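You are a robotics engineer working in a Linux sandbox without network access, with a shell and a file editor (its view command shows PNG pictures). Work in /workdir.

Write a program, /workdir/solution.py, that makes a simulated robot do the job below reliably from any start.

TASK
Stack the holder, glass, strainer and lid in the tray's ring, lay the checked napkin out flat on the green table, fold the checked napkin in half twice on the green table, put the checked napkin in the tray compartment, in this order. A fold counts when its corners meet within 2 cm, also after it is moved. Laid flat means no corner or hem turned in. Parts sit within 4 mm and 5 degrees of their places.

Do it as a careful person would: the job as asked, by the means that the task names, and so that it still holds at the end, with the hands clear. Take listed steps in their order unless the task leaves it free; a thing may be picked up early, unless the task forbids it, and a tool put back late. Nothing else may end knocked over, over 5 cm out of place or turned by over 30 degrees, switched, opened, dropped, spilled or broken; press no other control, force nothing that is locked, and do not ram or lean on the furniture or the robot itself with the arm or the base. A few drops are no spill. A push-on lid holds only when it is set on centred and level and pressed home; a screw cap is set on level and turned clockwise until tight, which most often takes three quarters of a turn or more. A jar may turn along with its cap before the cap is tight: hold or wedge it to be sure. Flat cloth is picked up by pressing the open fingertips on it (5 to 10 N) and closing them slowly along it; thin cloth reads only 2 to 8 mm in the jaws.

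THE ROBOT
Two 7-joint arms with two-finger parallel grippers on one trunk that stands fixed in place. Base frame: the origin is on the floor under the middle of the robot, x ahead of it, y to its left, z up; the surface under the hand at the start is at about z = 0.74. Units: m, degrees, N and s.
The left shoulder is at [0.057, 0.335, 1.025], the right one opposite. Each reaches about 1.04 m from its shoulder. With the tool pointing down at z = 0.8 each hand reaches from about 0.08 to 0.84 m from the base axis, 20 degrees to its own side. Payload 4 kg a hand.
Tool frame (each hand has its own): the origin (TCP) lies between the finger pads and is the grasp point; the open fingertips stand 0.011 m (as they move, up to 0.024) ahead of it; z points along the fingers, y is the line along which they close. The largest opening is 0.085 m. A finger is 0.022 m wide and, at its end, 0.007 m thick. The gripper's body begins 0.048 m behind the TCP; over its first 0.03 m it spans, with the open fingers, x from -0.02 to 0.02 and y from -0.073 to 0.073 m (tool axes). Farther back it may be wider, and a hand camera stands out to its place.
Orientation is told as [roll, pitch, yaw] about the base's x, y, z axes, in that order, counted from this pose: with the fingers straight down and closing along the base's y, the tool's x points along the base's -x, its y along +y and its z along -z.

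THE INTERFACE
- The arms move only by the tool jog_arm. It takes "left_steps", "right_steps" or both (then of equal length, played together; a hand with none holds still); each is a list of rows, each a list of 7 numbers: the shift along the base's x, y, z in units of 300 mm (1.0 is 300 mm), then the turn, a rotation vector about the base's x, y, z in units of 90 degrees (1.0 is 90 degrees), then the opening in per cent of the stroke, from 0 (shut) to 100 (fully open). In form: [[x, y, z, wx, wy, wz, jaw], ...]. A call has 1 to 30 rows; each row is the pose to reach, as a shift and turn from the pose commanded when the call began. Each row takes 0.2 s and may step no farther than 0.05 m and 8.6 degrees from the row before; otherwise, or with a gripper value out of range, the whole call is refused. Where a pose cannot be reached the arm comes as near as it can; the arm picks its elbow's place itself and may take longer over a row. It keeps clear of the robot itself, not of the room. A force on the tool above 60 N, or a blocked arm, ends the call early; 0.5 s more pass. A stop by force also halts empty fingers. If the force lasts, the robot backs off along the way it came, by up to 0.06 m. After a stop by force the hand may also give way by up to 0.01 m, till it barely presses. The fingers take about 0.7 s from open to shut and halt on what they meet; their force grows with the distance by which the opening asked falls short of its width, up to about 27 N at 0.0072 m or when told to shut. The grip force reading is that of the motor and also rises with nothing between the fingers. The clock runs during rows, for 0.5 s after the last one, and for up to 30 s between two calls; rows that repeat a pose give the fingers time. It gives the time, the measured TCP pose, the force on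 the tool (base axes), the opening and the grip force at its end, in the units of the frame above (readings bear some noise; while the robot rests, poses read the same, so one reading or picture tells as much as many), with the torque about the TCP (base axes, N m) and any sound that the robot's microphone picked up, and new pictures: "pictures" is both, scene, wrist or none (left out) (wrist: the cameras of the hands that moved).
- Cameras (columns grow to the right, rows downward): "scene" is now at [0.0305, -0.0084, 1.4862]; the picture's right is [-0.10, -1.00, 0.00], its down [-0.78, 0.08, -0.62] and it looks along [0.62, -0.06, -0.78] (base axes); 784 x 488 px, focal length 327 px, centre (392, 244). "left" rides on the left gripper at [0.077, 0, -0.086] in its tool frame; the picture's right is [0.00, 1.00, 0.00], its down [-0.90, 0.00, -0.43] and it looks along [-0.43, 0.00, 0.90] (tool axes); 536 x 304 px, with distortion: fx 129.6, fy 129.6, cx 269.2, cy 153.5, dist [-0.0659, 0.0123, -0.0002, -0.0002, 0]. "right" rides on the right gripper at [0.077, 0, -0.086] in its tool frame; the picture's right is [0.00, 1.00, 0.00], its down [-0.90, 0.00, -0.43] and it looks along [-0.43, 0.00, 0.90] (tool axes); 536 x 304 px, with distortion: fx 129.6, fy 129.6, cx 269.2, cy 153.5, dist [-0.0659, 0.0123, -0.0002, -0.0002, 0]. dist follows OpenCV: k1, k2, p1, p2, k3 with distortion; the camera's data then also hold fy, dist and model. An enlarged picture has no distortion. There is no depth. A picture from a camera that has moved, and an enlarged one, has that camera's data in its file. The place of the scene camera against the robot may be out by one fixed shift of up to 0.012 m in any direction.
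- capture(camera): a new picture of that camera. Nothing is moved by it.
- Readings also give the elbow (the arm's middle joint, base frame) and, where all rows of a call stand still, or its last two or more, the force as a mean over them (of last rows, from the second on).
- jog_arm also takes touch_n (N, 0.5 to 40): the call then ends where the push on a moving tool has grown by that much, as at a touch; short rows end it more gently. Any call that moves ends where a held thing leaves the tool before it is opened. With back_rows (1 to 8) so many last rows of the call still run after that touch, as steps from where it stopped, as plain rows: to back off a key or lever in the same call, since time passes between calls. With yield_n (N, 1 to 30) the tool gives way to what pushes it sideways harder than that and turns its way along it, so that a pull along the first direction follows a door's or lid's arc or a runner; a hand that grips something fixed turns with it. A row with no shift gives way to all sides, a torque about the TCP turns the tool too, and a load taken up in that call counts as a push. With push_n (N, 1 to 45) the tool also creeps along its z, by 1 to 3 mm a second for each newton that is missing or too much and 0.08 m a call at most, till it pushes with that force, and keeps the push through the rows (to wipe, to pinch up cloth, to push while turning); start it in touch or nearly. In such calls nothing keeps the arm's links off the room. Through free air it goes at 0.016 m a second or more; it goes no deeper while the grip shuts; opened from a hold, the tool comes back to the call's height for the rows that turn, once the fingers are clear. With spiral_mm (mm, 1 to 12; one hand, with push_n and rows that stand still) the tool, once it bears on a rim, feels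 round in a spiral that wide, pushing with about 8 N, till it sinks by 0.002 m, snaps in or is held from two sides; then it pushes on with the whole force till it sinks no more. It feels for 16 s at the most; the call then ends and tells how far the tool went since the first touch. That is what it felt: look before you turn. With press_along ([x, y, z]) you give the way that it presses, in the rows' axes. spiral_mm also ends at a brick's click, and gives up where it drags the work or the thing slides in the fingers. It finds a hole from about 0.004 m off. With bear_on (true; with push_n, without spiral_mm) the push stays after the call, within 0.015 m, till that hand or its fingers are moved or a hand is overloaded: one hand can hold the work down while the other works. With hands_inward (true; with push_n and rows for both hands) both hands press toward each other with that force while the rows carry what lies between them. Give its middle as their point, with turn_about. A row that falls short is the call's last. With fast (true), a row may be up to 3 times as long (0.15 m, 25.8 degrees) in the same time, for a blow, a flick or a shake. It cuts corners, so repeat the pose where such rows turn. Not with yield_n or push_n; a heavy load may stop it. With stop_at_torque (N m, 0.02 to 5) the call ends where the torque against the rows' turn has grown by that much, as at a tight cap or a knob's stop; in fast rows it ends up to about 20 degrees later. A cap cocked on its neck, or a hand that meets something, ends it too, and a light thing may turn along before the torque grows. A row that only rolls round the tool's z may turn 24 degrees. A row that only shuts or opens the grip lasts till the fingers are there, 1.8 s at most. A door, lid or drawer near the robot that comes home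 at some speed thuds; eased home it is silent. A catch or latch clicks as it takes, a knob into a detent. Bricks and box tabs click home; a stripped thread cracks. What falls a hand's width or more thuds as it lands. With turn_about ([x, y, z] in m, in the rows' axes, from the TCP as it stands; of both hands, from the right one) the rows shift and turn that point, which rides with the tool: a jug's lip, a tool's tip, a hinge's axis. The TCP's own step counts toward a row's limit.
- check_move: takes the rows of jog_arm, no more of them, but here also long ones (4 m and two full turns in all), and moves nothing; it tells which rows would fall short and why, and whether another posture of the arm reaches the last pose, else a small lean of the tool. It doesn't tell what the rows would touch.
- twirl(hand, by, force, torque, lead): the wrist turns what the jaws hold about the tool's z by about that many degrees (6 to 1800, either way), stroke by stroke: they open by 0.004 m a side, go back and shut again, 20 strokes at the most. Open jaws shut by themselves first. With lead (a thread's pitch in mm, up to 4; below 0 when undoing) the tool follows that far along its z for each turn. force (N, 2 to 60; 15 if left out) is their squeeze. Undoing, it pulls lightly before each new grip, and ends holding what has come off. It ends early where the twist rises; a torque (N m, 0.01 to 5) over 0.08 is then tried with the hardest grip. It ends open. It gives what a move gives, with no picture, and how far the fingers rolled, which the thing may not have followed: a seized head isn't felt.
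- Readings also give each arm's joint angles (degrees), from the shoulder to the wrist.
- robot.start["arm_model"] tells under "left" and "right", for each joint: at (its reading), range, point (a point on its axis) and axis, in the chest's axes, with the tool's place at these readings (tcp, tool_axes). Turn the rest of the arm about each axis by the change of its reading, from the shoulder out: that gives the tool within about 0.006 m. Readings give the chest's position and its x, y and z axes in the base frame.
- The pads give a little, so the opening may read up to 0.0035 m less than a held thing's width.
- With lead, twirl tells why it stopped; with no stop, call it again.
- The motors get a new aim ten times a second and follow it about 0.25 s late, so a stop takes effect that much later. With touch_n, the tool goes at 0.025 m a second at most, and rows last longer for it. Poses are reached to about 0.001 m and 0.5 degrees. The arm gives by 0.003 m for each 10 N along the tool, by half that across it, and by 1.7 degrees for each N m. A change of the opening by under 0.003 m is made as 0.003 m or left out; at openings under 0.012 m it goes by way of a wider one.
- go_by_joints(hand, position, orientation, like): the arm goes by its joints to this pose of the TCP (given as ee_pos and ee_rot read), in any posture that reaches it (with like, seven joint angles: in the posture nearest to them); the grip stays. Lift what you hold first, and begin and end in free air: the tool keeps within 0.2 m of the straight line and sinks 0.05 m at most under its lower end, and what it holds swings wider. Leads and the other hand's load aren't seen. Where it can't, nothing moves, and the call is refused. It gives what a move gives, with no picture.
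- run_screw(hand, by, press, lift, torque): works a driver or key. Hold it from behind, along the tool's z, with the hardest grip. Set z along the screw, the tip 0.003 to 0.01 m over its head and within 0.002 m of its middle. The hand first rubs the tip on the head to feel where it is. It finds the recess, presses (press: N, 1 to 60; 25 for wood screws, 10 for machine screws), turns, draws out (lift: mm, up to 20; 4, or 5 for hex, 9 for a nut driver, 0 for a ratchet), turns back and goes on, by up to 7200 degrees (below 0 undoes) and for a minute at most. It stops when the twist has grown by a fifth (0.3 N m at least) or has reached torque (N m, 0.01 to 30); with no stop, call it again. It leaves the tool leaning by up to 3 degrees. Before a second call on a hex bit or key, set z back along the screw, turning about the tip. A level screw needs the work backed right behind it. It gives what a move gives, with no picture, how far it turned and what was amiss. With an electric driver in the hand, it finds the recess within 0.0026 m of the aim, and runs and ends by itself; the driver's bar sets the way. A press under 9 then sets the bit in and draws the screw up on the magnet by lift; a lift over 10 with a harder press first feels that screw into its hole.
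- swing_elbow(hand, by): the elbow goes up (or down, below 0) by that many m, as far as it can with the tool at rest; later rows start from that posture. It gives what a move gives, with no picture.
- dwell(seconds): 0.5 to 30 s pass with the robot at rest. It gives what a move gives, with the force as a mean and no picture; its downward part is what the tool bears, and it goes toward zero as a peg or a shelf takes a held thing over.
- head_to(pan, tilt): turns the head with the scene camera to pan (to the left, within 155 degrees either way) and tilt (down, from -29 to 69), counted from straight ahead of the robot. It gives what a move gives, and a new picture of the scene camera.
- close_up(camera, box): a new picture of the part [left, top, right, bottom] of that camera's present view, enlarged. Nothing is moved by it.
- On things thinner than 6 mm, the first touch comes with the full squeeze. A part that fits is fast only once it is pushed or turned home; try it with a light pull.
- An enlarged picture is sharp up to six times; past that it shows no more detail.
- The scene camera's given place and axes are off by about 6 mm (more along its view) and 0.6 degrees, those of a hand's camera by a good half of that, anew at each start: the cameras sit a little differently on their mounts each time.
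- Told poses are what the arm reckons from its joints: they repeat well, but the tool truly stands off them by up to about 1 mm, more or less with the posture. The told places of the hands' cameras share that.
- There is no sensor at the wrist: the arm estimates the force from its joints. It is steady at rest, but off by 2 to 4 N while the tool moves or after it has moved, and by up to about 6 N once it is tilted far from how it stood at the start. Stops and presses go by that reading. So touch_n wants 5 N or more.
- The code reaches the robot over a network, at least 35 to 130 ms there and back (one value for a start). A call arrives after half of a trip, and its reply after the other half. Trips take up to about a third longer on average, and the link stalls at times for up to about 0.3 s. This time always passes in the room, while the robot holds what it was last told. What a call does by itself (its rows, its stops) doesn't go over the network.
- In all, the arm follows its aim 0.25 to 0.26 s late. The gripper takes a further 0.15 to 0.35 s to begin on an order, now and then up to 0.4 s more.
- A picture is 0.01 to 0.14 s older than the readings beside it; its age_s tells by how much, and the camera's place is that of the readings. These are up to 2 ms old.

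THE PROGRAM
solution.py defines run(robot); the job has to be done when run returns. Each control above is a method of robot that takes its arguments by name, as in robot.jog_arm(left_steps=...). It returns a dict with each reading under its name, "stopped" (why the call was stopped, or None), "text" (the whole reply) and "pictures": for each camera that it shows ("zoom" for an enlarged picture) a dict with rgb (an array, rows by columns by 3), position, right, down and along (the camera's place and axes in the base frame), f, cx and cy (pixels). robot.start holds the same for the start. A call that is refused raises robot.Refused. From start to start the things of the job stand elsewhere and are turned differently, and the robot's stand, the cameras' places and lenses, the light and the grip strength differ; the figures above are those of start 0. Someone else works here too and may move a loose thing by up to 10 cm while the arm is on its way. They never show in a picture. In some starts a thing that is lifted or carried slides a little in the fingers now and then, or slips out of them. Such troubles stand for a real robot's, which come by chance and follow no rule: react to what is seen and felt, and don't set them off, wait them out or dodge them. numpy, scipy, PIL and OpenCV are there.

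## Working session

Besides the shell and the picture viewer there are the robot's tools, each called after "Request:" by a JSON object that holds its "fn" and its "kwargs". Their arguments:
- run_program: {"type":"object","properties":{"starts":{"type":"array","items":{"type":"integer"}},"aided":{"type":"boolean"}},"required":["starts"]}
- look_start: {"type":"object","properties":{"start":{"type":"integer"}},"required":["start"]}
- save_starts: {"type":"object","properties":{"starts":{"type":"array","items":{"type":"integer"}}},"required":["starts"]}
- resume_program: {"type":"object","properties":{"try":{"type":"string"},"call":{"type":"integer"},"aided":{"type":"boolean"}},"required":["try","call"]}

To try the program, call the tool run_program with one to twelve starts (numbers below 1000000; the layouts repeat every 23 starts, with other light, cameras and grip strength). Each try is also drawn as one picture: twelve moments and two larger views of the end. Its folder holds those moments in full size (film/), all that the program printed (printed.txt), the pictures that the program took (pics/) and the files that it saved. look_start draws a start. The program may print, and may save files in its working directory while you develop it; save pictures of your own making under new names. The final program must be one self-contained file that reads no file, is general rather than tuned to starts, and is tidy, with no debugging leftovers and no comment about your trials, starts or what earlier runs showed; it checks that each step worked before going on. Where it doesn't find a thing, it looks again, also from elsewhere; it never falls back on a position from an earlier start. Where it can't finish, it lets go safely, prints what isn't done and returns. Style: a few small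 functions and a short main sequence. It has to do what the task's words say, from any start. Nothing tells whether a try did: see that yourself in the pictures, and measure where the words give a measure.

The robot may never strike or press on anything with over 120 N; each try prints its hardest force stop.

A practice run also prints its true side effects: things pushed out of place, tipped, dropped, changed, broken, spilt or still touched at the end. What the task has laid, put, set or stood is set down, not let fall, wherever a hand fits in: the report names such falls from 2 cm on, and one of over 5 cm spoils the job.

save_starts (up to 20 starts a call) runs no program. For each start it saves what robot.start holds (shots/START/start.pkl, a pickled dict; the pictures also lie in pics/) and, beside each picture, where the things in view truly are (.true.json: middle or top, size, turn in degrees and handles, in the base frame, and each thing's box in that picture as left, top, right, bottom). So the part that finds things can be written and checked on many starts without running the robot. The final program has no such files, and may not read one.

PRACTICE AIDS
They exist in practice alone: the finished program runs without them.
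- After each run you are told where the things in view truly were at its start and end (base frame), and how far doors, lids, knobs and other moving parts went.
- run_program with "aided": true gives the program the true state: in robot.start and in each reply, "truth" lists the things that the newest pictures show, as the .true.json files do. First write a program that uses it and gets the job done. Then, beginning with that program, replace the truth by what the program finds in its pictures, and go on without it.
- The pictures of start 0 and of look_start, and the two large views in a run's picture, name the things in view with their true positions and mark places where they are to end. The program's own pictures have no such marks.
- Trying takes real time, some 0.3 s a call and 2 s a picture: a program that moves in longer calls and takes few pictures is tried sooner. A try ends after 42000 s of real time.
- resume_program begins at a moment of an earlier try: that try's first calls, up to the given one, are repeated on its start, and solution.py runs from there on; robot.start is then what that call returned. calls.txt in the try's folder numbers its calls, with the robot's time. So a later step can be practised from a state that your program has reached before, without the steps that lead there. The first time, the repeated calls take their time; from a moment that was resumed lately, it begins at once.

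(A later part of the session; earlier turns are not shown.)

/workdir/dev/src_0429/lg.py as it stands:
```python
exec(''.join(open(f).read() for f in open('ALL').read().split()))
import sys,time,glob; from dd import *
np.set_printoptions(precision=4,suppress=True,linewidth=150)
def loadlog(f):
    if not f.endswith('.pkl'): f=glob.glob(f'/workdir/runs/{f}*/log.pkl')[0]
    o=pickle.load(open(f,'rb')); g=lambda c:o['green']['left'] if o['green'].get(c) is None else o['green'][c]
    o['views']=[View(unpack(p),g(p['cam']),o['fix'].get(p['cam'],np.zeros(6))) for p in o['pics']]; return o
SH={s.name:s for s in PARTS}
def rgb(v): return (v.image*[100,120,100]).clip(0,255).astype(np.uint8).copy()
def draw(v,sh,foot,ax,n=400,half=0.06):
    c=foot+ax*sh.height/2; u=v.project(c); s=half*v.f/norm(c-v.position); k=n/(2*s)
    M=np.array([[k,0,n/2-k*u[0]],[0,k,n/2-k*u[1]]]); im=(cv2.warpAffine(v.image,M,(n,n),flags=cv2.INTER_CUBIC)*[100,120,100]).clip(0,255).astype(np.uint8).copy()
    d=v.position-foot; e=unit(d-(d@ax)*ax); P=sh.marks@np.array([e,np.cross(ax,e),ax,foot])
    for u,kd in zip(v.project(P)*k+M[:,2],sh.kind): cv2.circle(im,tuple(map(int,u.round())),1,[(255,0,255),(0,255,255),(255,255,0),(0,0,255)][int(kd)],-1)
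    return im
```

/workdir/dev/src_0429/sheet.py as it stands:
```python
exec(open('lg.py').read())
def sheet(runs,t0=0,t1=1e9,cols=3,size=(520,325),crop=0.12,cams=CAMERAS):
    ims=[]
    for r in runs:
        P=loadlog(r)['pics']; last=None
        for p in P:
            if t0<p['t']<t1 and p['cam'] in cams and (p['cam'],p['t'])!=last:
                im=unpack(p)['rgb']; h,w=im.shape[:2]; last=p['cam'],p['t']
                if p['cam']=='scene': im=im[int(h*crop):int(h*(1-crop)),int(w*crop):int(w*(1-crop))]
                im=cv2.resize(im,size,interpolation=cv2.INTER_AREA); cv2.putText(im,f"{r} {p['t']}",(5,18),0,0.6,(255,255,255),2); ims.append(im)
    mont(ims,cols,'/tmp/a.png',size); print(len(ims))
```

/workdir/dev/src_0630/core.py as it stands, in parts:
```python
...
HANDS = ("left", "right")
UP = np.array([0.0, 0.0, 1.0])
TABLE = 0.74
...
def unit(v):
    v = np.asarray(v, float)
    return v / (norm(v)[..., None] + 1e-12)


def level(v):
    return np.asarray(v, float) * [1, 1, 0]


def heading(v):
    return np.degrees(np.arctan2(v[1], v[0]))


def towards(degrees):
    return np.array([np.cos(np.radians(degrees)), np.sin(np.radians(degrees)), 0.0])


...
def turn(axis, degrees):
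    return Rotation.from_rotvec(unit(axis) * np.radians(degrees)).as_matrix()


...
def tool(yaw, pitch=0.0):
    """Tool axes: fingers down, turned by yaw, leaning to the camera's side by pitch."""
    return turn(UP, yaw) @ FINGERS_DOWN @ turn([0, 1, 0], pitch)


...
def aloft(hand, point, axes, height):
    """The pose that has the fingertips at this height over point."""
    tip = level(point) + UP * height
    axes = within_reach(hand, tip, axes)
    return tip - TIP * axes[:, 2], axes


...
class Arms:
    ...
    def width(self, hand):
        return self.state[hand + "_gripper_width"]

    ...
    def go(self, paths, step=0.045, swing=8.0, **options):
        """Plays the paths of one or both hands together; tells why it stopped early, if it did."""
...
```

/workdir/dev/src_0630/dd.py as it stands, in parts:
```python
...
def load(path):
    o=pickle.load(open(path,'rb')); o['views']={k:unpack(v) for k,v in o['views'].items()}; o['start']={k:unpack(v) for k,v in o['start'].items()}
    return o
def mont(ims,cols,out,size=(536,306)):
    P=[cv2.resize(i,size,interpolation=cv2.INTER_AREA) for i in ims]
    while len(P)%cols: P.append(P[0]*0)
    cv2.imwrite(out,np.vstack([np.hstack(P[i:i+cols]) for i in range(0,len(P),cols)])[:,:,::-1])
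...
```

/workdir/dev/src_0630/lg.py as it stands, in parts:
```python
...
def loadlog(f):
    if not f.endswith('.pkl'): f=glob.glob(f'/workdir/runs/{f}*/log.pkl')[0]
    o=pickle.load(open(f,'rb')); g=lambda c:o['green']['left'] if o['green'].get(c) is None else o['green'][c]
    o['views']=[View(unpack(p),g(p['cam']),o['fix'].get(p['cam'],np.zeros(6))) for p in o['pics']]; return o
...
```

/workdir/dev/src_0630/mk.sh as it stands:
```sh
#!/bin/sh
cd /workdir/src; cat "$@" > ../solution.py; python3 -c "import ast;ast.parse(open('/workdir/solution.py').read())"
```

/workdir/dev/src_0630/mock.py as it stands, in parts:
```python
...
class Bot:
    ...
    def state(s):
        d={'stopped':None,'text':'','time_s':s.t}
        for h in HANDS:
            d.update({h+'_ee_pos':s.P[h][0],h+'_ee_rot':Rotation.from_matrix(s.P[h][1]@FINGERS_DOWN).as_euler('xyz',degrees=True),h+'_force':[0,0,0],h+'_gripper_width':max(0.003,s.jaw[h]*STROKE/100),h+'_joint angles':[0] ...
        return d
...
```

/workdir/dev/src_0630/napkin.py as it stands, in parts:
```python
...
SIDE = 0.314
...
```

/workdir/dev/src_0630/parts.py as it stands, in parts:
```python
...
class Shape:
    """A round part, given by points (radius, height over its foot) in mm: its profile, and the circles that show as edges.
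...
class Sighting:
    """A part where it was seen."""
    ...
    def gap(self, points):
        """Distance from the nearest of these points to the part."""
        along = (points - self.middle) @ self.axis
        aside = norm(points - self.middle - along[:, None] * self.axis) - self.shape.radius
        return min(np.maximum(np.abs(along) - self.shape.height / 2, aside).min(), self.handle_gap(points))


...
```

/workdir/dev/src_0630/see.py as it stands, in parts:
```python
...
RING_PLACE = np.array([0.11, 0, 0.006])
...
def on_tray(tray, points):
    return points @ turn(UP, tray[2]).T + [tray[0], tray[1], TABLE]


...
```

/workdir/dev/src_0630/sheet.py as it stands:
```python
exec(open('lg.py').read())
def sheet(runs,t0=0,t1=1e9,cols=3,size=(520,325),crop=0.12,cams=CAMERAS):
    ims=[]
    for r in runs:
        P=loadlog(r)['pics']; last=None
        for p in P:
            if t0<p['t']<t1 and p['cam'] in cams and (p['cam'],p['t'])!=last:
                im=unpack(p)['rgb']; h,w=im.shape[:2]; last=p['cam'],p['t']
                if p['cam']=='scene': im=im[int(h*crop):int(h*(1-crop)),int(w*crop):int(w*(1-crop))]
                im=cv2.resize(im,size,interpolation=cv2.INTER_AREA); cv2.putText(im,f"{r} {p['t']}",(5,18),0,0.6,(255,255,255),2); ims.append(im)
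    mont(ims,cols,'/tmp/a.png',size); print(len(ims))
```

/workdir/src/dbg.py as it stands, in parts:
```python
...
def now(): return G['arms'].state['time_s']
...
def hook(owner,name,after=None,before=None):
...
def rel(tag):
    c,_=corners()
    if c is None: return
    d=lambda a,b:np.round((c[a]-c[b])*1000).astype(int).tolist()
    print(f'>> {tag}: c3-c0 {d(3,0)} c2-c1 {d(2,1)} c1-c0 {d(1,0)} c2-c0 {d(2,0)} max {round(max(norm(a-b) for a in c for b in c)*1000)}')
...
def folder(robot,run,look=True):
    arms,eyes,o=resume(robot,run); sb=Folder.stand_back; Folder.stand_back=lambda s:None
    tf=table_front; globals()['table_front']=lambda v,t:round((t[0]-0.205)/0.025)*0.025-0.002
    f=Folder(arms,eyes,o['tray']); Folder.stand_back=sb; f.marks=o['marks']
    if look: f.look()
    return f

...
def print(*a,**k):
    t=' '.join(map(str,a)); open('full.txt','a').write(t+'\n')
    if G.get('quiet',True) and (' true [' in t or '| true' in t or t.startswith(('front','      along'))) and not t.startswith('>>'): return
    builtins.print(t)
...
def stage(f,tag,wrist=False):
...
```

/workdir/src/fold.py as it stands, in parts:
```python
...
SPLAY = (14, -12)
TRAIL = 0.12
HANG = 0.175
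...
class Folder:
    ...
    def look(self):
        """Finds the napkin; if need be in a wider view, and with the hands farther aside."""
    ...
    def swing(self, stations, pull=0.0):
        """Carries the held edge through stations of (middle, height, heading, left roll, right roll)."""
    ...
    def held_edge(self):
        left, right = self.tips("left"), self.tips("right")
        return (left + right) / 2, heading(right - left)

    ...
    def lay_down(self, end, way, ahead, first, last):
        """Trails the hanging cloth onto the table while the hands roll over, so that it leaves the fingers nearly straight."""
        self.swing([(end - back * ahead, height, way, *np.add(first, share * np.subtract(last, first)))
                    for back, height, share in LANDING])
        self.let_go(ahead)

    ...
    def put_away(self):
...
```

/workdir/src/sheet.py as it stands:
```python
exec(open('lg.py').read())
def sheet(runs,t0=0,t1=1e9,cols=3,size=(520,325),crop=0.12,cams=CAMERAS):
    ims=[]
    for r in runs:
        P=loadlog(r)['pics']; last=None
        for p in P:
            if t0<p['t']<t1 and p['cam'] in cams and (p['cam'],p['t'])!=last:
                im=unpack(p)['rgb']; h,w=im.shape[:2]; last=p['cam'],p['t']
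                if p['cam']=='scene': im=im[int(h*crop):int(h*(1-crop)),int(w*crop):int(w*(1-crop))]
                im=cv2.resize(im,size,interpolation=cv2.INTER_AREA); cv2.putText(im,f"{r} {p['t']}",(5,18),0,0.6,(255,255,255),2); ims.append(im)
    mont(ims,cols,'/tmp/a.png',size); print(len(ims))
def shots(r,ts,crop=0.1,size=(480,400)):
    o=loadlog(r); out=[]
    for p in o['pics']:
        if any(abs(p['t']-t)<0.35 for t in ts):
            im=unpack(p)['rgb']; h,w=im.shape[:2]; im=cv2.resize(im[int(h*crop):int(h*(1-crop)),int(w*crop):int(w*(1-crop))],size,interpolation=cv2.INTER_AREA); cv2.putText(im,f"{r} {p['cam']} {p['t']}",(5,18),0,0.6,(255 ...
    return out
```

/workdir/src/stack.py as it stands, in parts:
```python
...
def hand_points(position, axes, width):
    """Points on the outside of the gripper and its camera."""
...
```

View /tmp/a.png

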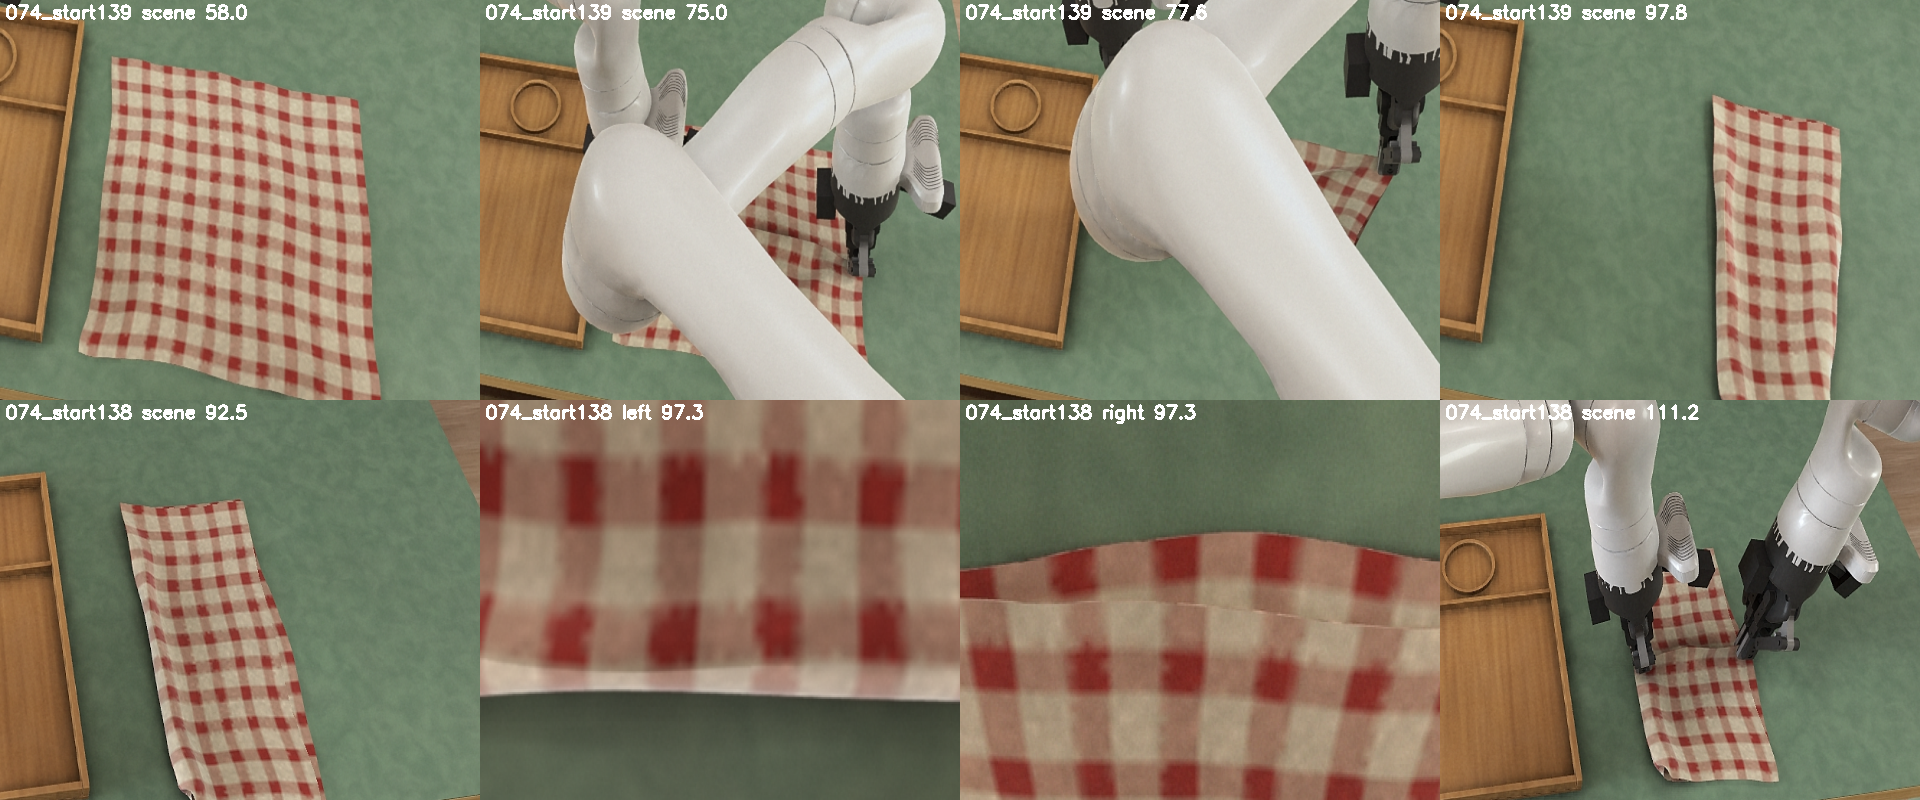

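View /workdir/runs/074_start139/film.png

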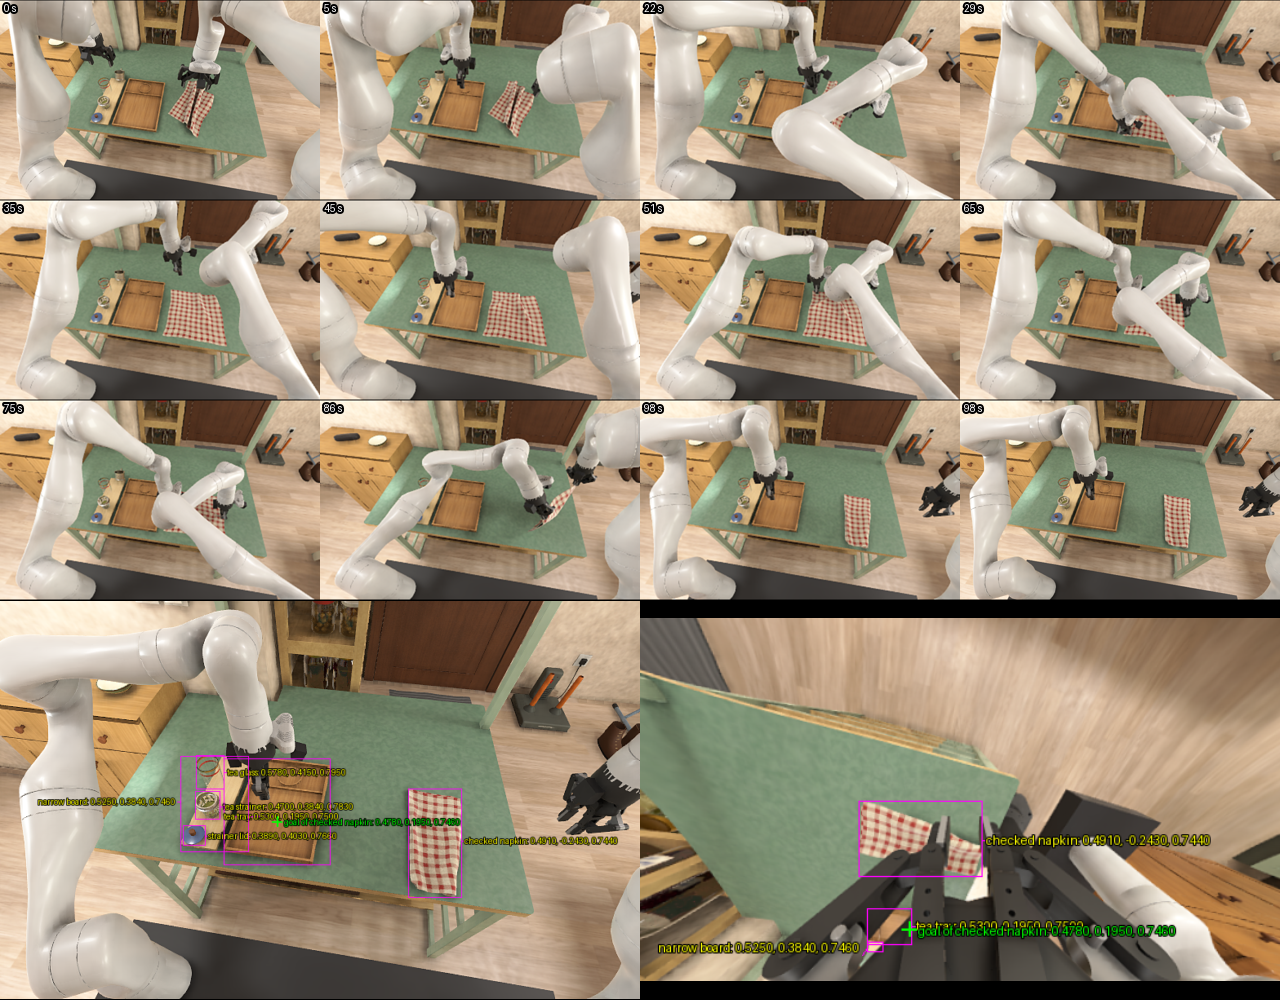

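```bash
cd /workdir/src; python3 - <<EOF
exec(open('sheet.py').read())
import json
L={}
for s in range(23):
    for f in glob.glob(f'/workdir/shots/{s}/pics/*scene*.true.json')[:1]:
        t=json.load(open(f)); t=t if isinstance(t,list) else t.get('things',t)
        tr=[x for x in t if x['name']=='tea tray'][0]; c=tr.get('centre') or tr.get('middle'); L.setdefault((round(c[0]-0.205,3),c[1]),[]).append(s)
print(L)
tray=np.array([0.58,-0.005,0]); st=Sighting(Shape('s',[(34,0),(34,132)],[(1,1)],(1,1),[(0,1)]*3,clear=True),on_tray(tray,RING_PLACE),UP)
for off,pitch,roll in product((0.11,0.13),(14,20),(38,43)):
    tip=np.array([0.375+0.02+SIDE/2+0.143,-0.123-off,0]); ax=turn([1,0,0],-roll)@tool(-180,pitch)
    p,a=aloft('right',tip,ax,TABLE+0.023); P=hand_points(p,a,0.0); g=[st.gap(q[None]) for q in P]
    p2,a2=aloft('right',tip+[0,0.058,0],ax,TABLE+0.057)
    print(off,pitch,roll,round(min(g),3),np.round((P[np.argmin(g)]-p)@a,3),round(st.gap(hand_points(p+[0,0.013,0.004],a,0.025)),3),round(st.gap(hand_points(p2,a2,0.025)),3))
EOF
cat > xe.py <<'EOF'
def dev(robot):
    f=folder(robot,'074_start138',look=False); A=f.arms; A.jaw=dict(left=0,right=0); f.pitches=SPLAY
    def g(tag): print(now(),tag,[(A.width(h),A.state[h+'_gripper_force']) for h in HANDS],[A.state[h+'_elbow'] for h in HANDS])
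    g('start'); f.eyes.look('left'); f.eyes.look('right')
    def tr(tag,path):
        try: A.go({'left':path})
        except Slipped: print('slipped')
        g(tag); return A.state['left_gripper_force']>15
    tr('again',[(None,None,0)]) or tr('4,0',[(None,None,4),(None,None,0)]) or tr('12,0',[(None,None,12),(None,None,0)]) or tr('12,0',[(None,None,12),(None,None,0)])
    f.eyes.look('left')
    middle, way = f.held_edge()
    f.swing([(middle, height, way, 0, 0) for height in (0.03, HANG)], pull=0.003); g('hang')
    hook(Folder,'let_go',before=lambda f,*a:stage(f,'laid'))
    f.lay_down(np.array([0.56, f.held_edge()[0][1], TABLE]), -90, towards(180), (25, 25), (43, 43)); f.look(); rel('fold2'); f.put_away()
EOF
./mk.sh $(cat ALL) dbg.py xe.py
```

```text
Traceback (most recent call last):
  File "<stdin>", line 7, in <module>
IndexError: list index out of range
```

Request:
{"fn": "resume_program", "kwargs": {"try": "074_start138", "call": 73, "aided": true}}

```text
start 138: the program ran to its end; ended at 157 s after 35 calls; force stops 0; side effects: none; picture: runs/075_start138/film.png
truly, at the start (base frame, m): glass holder middle [0.759, 0.194, 0.779], turned 115.0 degrees; tea glass middle [0.621, 0.229, 0.795], turned 45.0 degrees; tea strainer middle [0.531, 0.211, 0.783], turned -92.0 degrees; strainer lid middle [0.412, 0.24, 0.763], turned -164.0 degrees; checked napkin middle [0.632, -0.328, 0.751], its own corners [[0.587, -0.175, 0.741], [0.435, -0.311, 0.741], [0.694, -0.449, 0.741], [0.83, -0.337, 0.741]], 57% lying open; green table top [0.715, -0.09, 0.74], turned -90.0 degrees; tray compartment top [0.528, -0.005, 0.746], turned -90.0 degrees; narrow board middle [0.586, 0.209, 0.746], turned -92.0 degrees; tea tray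 middle [0.58, -0.005, 0.75], turned -90.0 degrees
truly, at the end (base frame, m): glass holder middle [0.759, 0.194, 0.779], turned 115.0 degrees; tea glass middle [0.621, 0.229, 0.795], turned 45.0 degrees; tea strainer middle [0.531, 0.211, 0.783], turned -92.0 degrees; strainer lid middle [0.412, 0.24, 0.763], turned -164.0 degrees; checked napkin middle [0.541, 0.002, 0.749], its own corners [[0.471, -0.085, 0.747], [0.485, -0.086, 0.75], [0.488, -0.083, 0.75], [0.475, -0.086, 0.747]], 27% lying open; green table top [0.715, -0.09, 0.74], turned -90.0 degrees; tray compartment top [0.527, -0.005, 0.746], turned -90.0 degrees; narrow board middle [0.586, 0.209, 0.746], turned -92.0 degrees; tea tray middle [0.58, -0.005, 0.75], turned -90.0 degrees
112.4 start [(0.0065, 4.9), (0.0031, 33.7)] [[0.411, 0.1281, 1.1409], [0.3511, -0.405, 1.3199]]
113.7 again [(0.0065, 4.8), (0.0031, 34.1)] [[0.411, 0.1281, 1.1409], [0.3511, -0.405, 1.3199]]
115.7 4,0 [(0.0024, 33.7), (0.0031, 33.9)] [[0.4099, 0.1269, 1.141], [0.3511, -0.405, 1.3199]]
>> hang: c3-c0 [1, 1, -2] c2-c1 [-7, 10, -4] c1-c0 [31, 0, 2] c2-c0 [24, 10, -2] max 31
      grips [(0.0024, 33.4), (0.0031, 34.0)]
117.6 hang [(0.0024, 33.4), (0.0031, 34.0)] [[0.3791, 0.1372, 1.2209], [0.266, -0.378, 1.3888]]
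>> laid: c3-c0 [-1, 2, 0] c2-c1 [-5, -1, 0] back [-134, -138, -137, -136] z [1, 5, 5, 1] lean [[14, 42], [-12, 42]]
>> fold2: c3-c0 [1, 1, 0] c2-c1 [-2, 4, -1] c1-c0 [4, 7, 4] c2-c0 [2, 11, 3] max 12
144.0 pinch True [(0.0029, 34.0, 4.6)] drift [13.6]
>> scooped: c3-c0 [2, 1, 0] c2-c1 [-1, 3, -1] c1-c0 [3, 9, 4] c2-c0 [2, 12, 3] max 13
>> laid: c3-c0 [1, 4, 0] c2-c1 [-3, 2, -1] back [41, 26, 24, 37] z [7, 11, 10, 7] lean [[20, 1], [0, 0]]
TROUBLE the napkin does not lie folded in the compartment
real 355.5865705013275
```

```bash
cd /workdir/src; tail -4 ../runs/075_start138/full.txt | cut -c1-250; python3 - <<EOF
exec(open('sheet.py').read())
o=loadlog('075'); T=[p['t'] for p in o['pics']]; print(T)
ims=shots('075',[112.4])[-2:]+shots('075',sorted(set(T))[2:])
mont(ims,4,'/tmp/a.png',(480,400))
EOF
ls ../shots/0 ../shots/0/pics; head -c 600 ../shots/0/pics/*scene*.true.json
```

```text
157.1 look true [[0.471, -0.085, 0.747], [0.485, -0.086, 0.75], [0.488, -0.083, 0.75], [0.475, -0.086, 0.747]] sides [14.  4. 14.  4.] diag [17. 10.] top 0.762 open 0.27
      seen [[0.453, 0.067], [0.469, -0.084], [0.646, -0.058], [0.602, 0.094]] share 0.265 err  checks [5.2, 6.12, 5.22, 5.3] sharp [7.4, 8.8, 9.8, 7.7]
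TROUBLE the napkin does not lie folded in the compartment
real 355.5865705013275
[112.4, 112.4, 112.4, 115.7, 117.6, 121.7, 127.9, 136.4, 137.3, 144.0, 150.0, 157.1]
../shots/0:
pics
start.pkl

../shots/0/pics:
000_left.json
000_left.png
000_left.true.json
000_right.json
000_right.png
000_right.true.json
000_scene.json
000_scene.png
000_scene.true.json
{"time_s": 0.0, "things": [{"name": "glass holder", "centre": [0.759, 0.194, 0.779], "size": [0.091, 0.065, 0.057], "yaw": 115.0, "tilt": 19, "foot_top_z": [0.736, 0.823], "box": [285, 198, 317, 221]}, {"name": "tea glass", "centre": [0.621, 0.229, 0.795], "size": [0.062, 0.06, 0.085], "yaw": 45.0, "tilt": 0, "foot_top_z": [0.752, 0.837], "box": [267, 223, 296, 257]}, {"name": "tea strainer", "centre": [0.531, 0.211, 0.783], "size": [0.065, 0.065, 0.062], "yaw": -92.0, "tilt": 0, "foot_top_z": [0.752, 0.814], "box": [272, 255, 298, 284]}, {"name": "strainer lid", "centre": [0.412, 0.24, 0.763]
```

View /tmp/a.png

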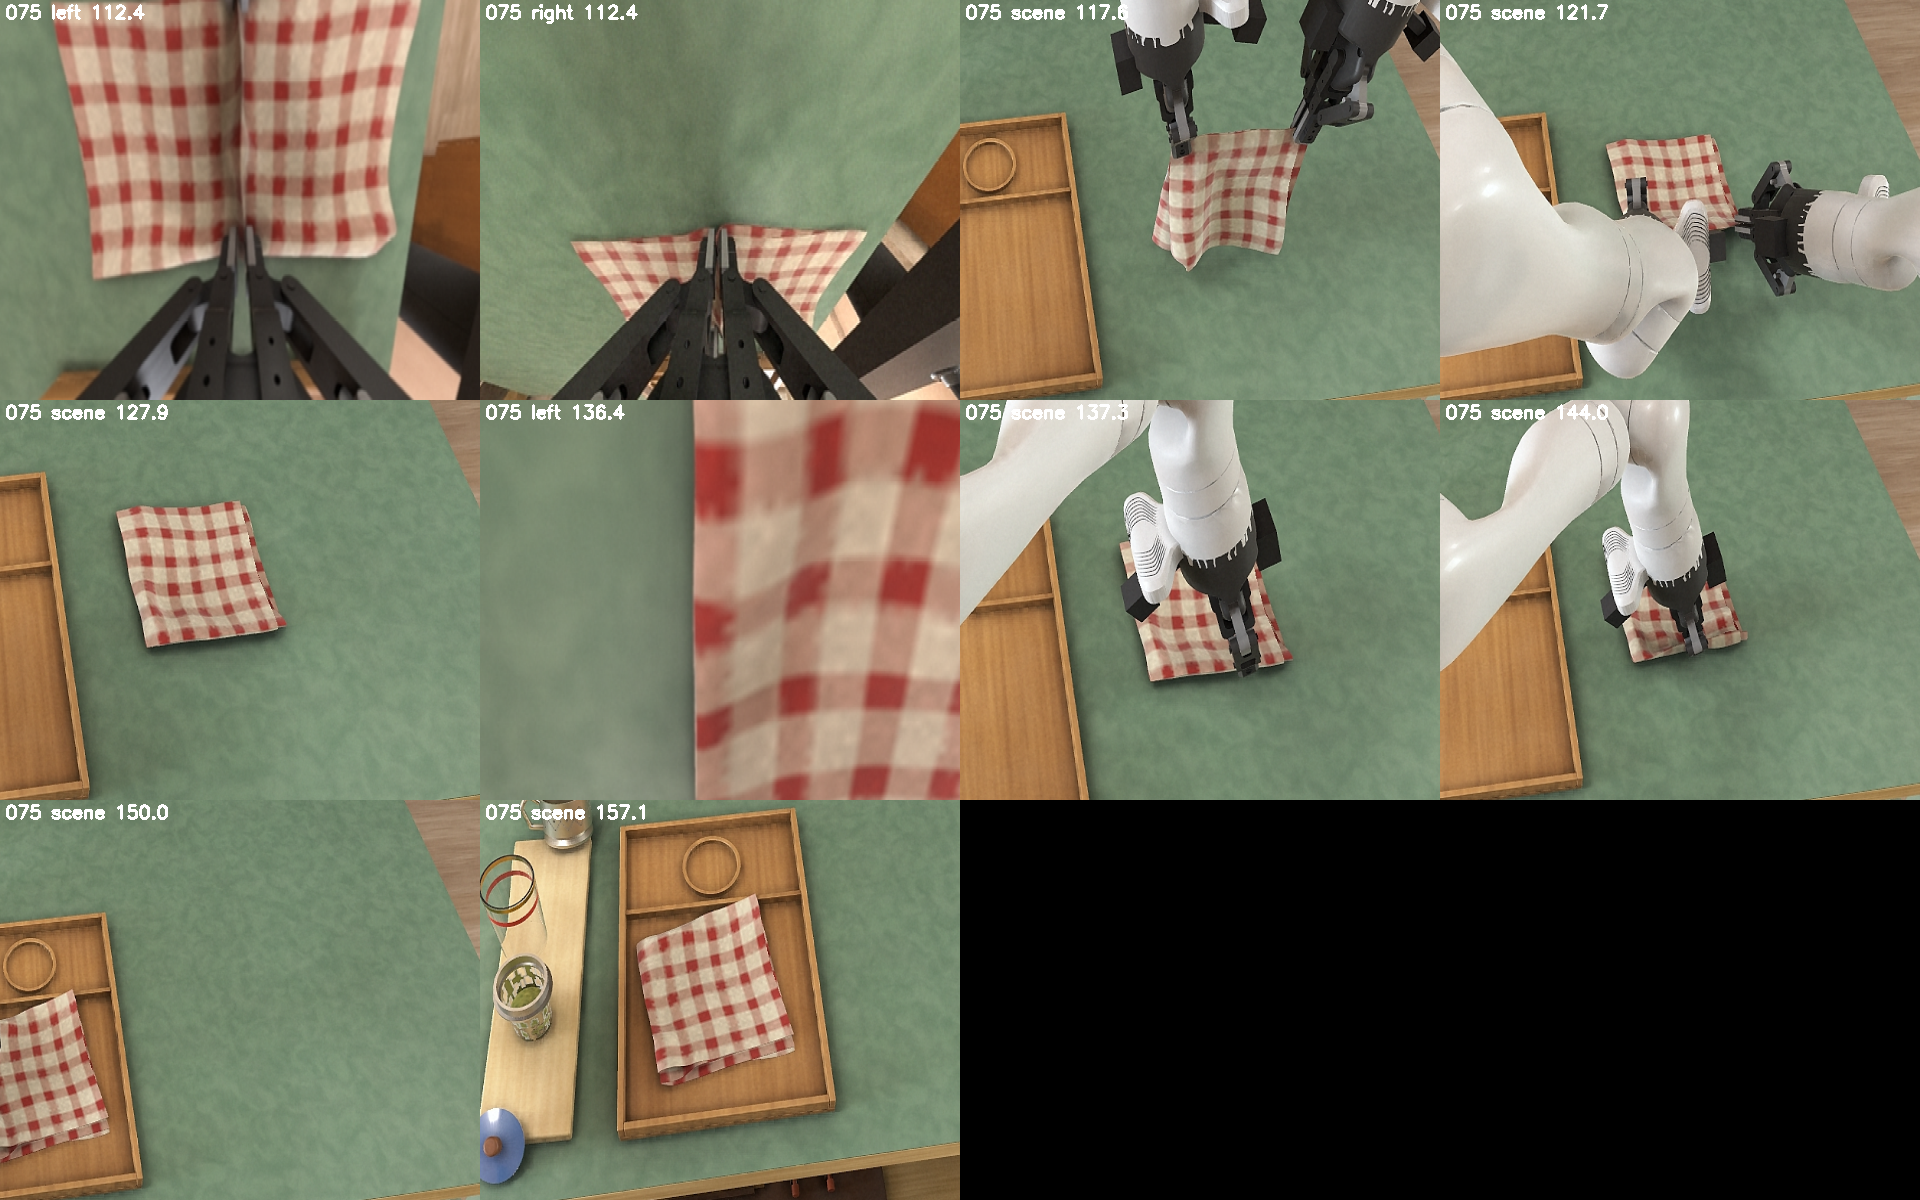

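```bash
cd /workdir/src; grep -n "oblique" xv.py | cut -c1-330; for r in 059 061_start92 061_start94 067_start48 073 074_start117 075; do echo $r; grep -h "seen" ../runs/$r*/full.txt 2>/dev/null| tail -2 | cut -c1-110; done; python3 - <<EOF
exec(open('sheet.py').read())
import json
L={}
for s in range(23):
    t=json.load(open(f'/workdir/shots/{s}/pics/000_scene.true.json'))['things']
    tr=[x for x in t if x['name']=='tea tray']
    if tr: c=tr[0]['centre']; L.setdefault((round(c[0]-0.205,3),c[1]),[]).append(s)
print(sorted(L.items()))
tray=np.array([0.58,-0.005,0]); st=Sighting(Shape('s',[(34,0),(34,132)],[(1,1)],(1,1),[(0,1)]*3,clear=True),on_tray(tray,RING_PLACE),UP)
for off,pitch,roll in product((0.11,0.13),(14,20),(38,43)):
    tip=np.array([0.375+0.02+SIDE/2+0.143,-0.123-off,0]); ax=turn([1,0,0],-roll)@tool(-180,pitch)
    p,a=aloft('right',tip,ax,TABLE+0.023); P=hand_points(p,a,0.0); g=[st.gap(q[None]) for q in P]
    p2,a2=aloft('right',tip+[0,0.058,0],ax,TABLE+0.057)
    print(off,pitch,roll,round(min(g),3),np.round((P[np.argmin(g)]-p)@a,3),round(st.gap(hand_points(p+[0,0.013,0.004],a,0.025)),3),round(st.gap(hand_points(p2,a2,0.025)),3))
EOF
```

```text
85:    o=G.get('lay',{}); rl=o.get('rolls',((-20,-5),(-35,-10),(-35,-12),(-30,-20),(-25,-25))); ob=o.get('oblique',0); yaw=o.get('yaw',0)
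92:    o=G.get('lay',{}); rl=o.get('rolls',((-35,-10),(-35,-12),(-30,-20),(-25,-25))); ob=o.get('oblique',0); yaw=o.get('yaw',0)
059
      seen [[0.468, -0.122], [0.468, -0.286], [0.617, -0.281], [0.631, -0.123]] share 0.250 err  checks [5.72,
      seen [[0.4, 0.28], [0.394, 0.126], [0.56, 0.122], [0.555, 0.28]] share 0.261 err  checks [5.2, 5.65, 5.1
061_start92
      seen [[0.517, -0.198], [0.516, -0.361], [0.666, -0.355], [0.681, -0.2]] share 0.256 err  checks [5.77, 5
      seen [[0.465, 0.074], [0.475, -0.078], [0.649, -0.061], [0.616, 0.093]] share 0.264 err  checks [5.2, 5.
061_start94
      seen [[0.567, -0.15], [0.574, -0.315], [0.722, -0.298], [0.717, -0.14]] share 0.250 err  checks [6.01, 5
      seen [[0.515, 0.122], [0.523, -0.031], [0.698, -0.017], [0.667, 0.138]] share 0.265 err  checks [5.24, 5
067_start48
      seen [[0.548, -0.149], [0.551, -0.308], [0.701, -0.303], [0.724, -0.155]] share 0.255 err  checks [5.47,
      seen [[0.502, 0.122], [0.508, -0.033], [0.683, -0.023], [0.655, 0.132]] share 0.269 err  checks [5.25, 5
073
      seen [[0.554, -0.189], [0.551, -0.344], [0.698, -0.332], [0.694, -0.162]] share 0.242 err  checks [6.08,
      seen [[0.445, 0.268], [0.454, 0.114], [0.63, 0.134], [0.6, 0.283]] share 0.269 err  checks [5.26, 6.1, 5
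074_start117
      seen [[0.549, -0.174], [0.55, -0.335], [0.699, -0.329], [0.715, -0.175]] share 0.255 err  checks [5.73, 
      seen [[0.503, 0.13], [0.511, -0.024], [0.682, -0.012], [0.659, 0.144]] share 0.262 err  checks [5.26, 5.
075
      seen [[0.546, -0.213], [0.55, -0.376], [0.702, -0.364], [0.705, -0.206]] share 0.258 err  checks [5.74, 
      seen [[0.453, 0.067], [0.469, -0.084], [0.646, -0.058], [0.602, 0.094]] share 0.265 err  checks [5.2, 6.
[((0.325, 0.095), [19]), ((0.325, 0.195), [1]), ((0.375, -0.005), [0]), ((0.375, 0.045), [15, 18, 20, 22]), ((0.375, 0.095), [3, 9, 21]), ((0.375, 0.145), [5]), ((0.375, 0.195), [7, 8, 16]), ((0.425, 0.045), [2, 4, 11, 14, 17]), ((0.425, 0.095), [10, 12]), ((0.425, 0.195), [13])]
0.11 14 38 0.042 [ 0.045 -0.045 -0.16 ] 0.029 0.004
0.11 14 43 0.032 [ 0.045 -0.045 -0.16 ] 0.019 -0.001
0.11 20 38 0.044 [ 0.045 -0.045 -0.16 ] 0.031 0.003
0.11 20 43 0.034 [ 0.045 -0.045 -0.16 ] 0.022 -0.003
0.13 14 38 0.062 [ 0.045 -0.045 -0.16 ] 0.049 0.024
0.13 14 43 0.052 [ 0.045 -0.045 -0.16 ] 0.039 0.018
0.13 20 38 0.064 [ 0.045 -0.045 -0.16 ] 0.051 0.023
0.13 20 43 0.054 [ 0.045 -0.045 -0.16 ] 0.041 0.017
```

```bash
cd /workdir/src; sed -n 83,100p xv.py | cut -c1-260; python3 - <<EOF
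exec(open('sheet.py').read())
def towing2(start, ahead, end, out=0.1, swerve=0.02, lead=0.1):
    t = np.linspace(0, 1, 200)[:, None]
    o, bend = start + out * ahead, np.array([end[0] - swerve, start[1] + lead, 0])
    points = level((1 - t) ** 3 * start + 3 * t * (1 - t) ** 2 * o + 3 * t ** 2 * (1 - t) * bend + t ** 3 * end)
    H=[]
    for before, point in zip(points, points[1:]):
        ahead = unit(point - before + TRAIL * ahead); H.append(heading(ahead))
    return points,np.array(H)
for name,xe,ty,x0,y0 in (('059',.325,.195,.468,-.205),('92',.375,-.005,.517,-.28),('94',.425,.045,.57,-.232),('073',.375,.195,.565,-.266),('117',.425,.045,.565,-.255),('075',.375,-.005,.565,-.295),('n0',.375,-.005,.565,-.32),('n19',.325,.095,.565,-.26),('n1',.325,.195,.565,-.26),('n2',.425,.045,.565,-.27),('n13',.425,.195,.565,-.26)):
    end=np.array([xe+.153-.011,ty+.068,0]); r=[]
    for sw,out in ((0.02,0.1),(0.05,0.1),(0.08,0.1),(0.05,0.14)):
        P,H=towing2(np.array([x0,y0,0]),towards(180),end,out,sw); r.append((round(H[-1]),round(P[:,0].min()-xe,3)))
    print(name,r)
EOF
```

```text
G['quiet']=True
def lay2(f,roll=-25,low=0.014):
    o=G.get('lay',{}); rl=o.get('rolls',((-20,-5),(-35,-10),(-35,-12),(-30,-20),(-25,-25))); ob=o.get('oblique',0); yaw=o.get('yaw',0)
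    middle,way=f.held_edge(); end,ahead=np.array([on_tray(f.tray,COMPARTMENT)[0],o.get('y',min(f.left-0.09,-0.13)),TABLE]),towards(90+ob)
    st=[((middle+end-0.19*ahead)/2,0.175,way/2),(end-0.19*ahead,0.175,yaw),(end-0.155*ahead,0.14,yaw),(end-0.08*ahead,0.08,yaw/2),(end,low,0)]
    st=[(*s,*r) for s,r in zip(st,rl)]
    if o.get('stop'): f.swing(st[:2]); f.arms.wait(0.5); peek(f,'turned'); rel('turned'); st=st[2:]
    f.swing(st); peek(f,'laid'); rel('laid2'); f.let_go(towards(90)); f.look(); rel('FOLD2')
def lay2(f,roll=-25,low=0.014):
    o=G.get('lay',{}); rl=o.get('rolls',((-35,-10),(-35,-12),(-30,-20),(-25,-25))); ob=o.get('oblique',0); yaw=o.get('yaw',0)
    middle,way=f.held_edge(); end,ahead=np.array([on_tray(f.tray,COMPARTMENT)[0],o.get('y',min(f.left-0.09,-0.13)),TABLE]),towards(90+ob)
    st=[(end-0.19*ahead,0.175,yaw),(end-0.155*ahead,0.14,yaw),(end-0.08*ahead,0.08,yaw/2),(end,low,0)]
    st=[(*s,*r) for s,r in zip(st,rl)]; n=o.get('n',13)
    arc=[(middle+t*(st[0][0]-middle),0.175,way+t*(yaw-way),t*rl[0][0],t*rl[0][1]) for t in np.arange(1,n+1)/n]
    f.swing(arc); f.arms.wait(0.5); peek(f,'turned'); rel('turned'); print([(f.arms.width(h),f.arms.state[h+'_force']) for h in HANDS])
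    f.swing(st[1:]); peek(f,'laid'); rel('laid2'); f.let_go(towards(90)); f.look(); rel('FOLD2')
def hang1(f,inside=0.024,jaw=50,pitch=0,along=0.0,rot=False,high=0.2,stages=None):
    A=f.arms; n=f.napkin; way=unit(n.corners[1]-n.corners[0]); inward=leftward(way); edge=n.span(n.centre+along*way,inward)[0]
059 [(87, np.float64(0.093)), (84, np.float64(0.085)), (81, np.float64(0.075)), (83, np.float64(0.068))]
92 [(90, np.float64(0.093)), (86, np.float64(0.084)), (82, np.float64(0.074)), (84, np.float64(0.067))]
94 [(90, np.float64(0.095)), (86, np.float64(0.086)), (83, np.float64(0.076)), (84, np.float64(0.069))]
073 [(89, np.float64(0.121)), (86, np.float64(0.108)), (83, np.float64(0.096)), (85, np.float64(0.095))]
117 [(89, np.float64(0.091)), (85, np.float64(0.083)), (82, np.float64(0.073)), (83, np.float64(0.066))]
075 [(92, np.float64(0.121)), (89, np.float64(0.108)), (85, np.float64(0.096)), (87, np.float64(0.095))]
n0 [(91, np.float64(0.121)), (88, np.float64(0.108)), (84, np.float64(0.096)), (86, np.float64(0.095))]
n19 [(92, np.float64(0.135)), (89, np.float64(0.122)), (86, np.float64(0.109)), (88, np.float64(0.114))]
n1 [(90, np.float64(0.135)), (87, np.float64(0.122)), (85, np.float64(0.109)), (86, np.float64(0.114))]
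n2 [(88, np.float64(0.091)), (85, np.float64(0.083)), (82, np.float64(0.073)), (83, np.float64(0.066))]
n13 [(87, np.float64(0.091)), (84, np.float64(0.083)), (82, np.float64(0.073)), (83, np.float64(0.066))]
```

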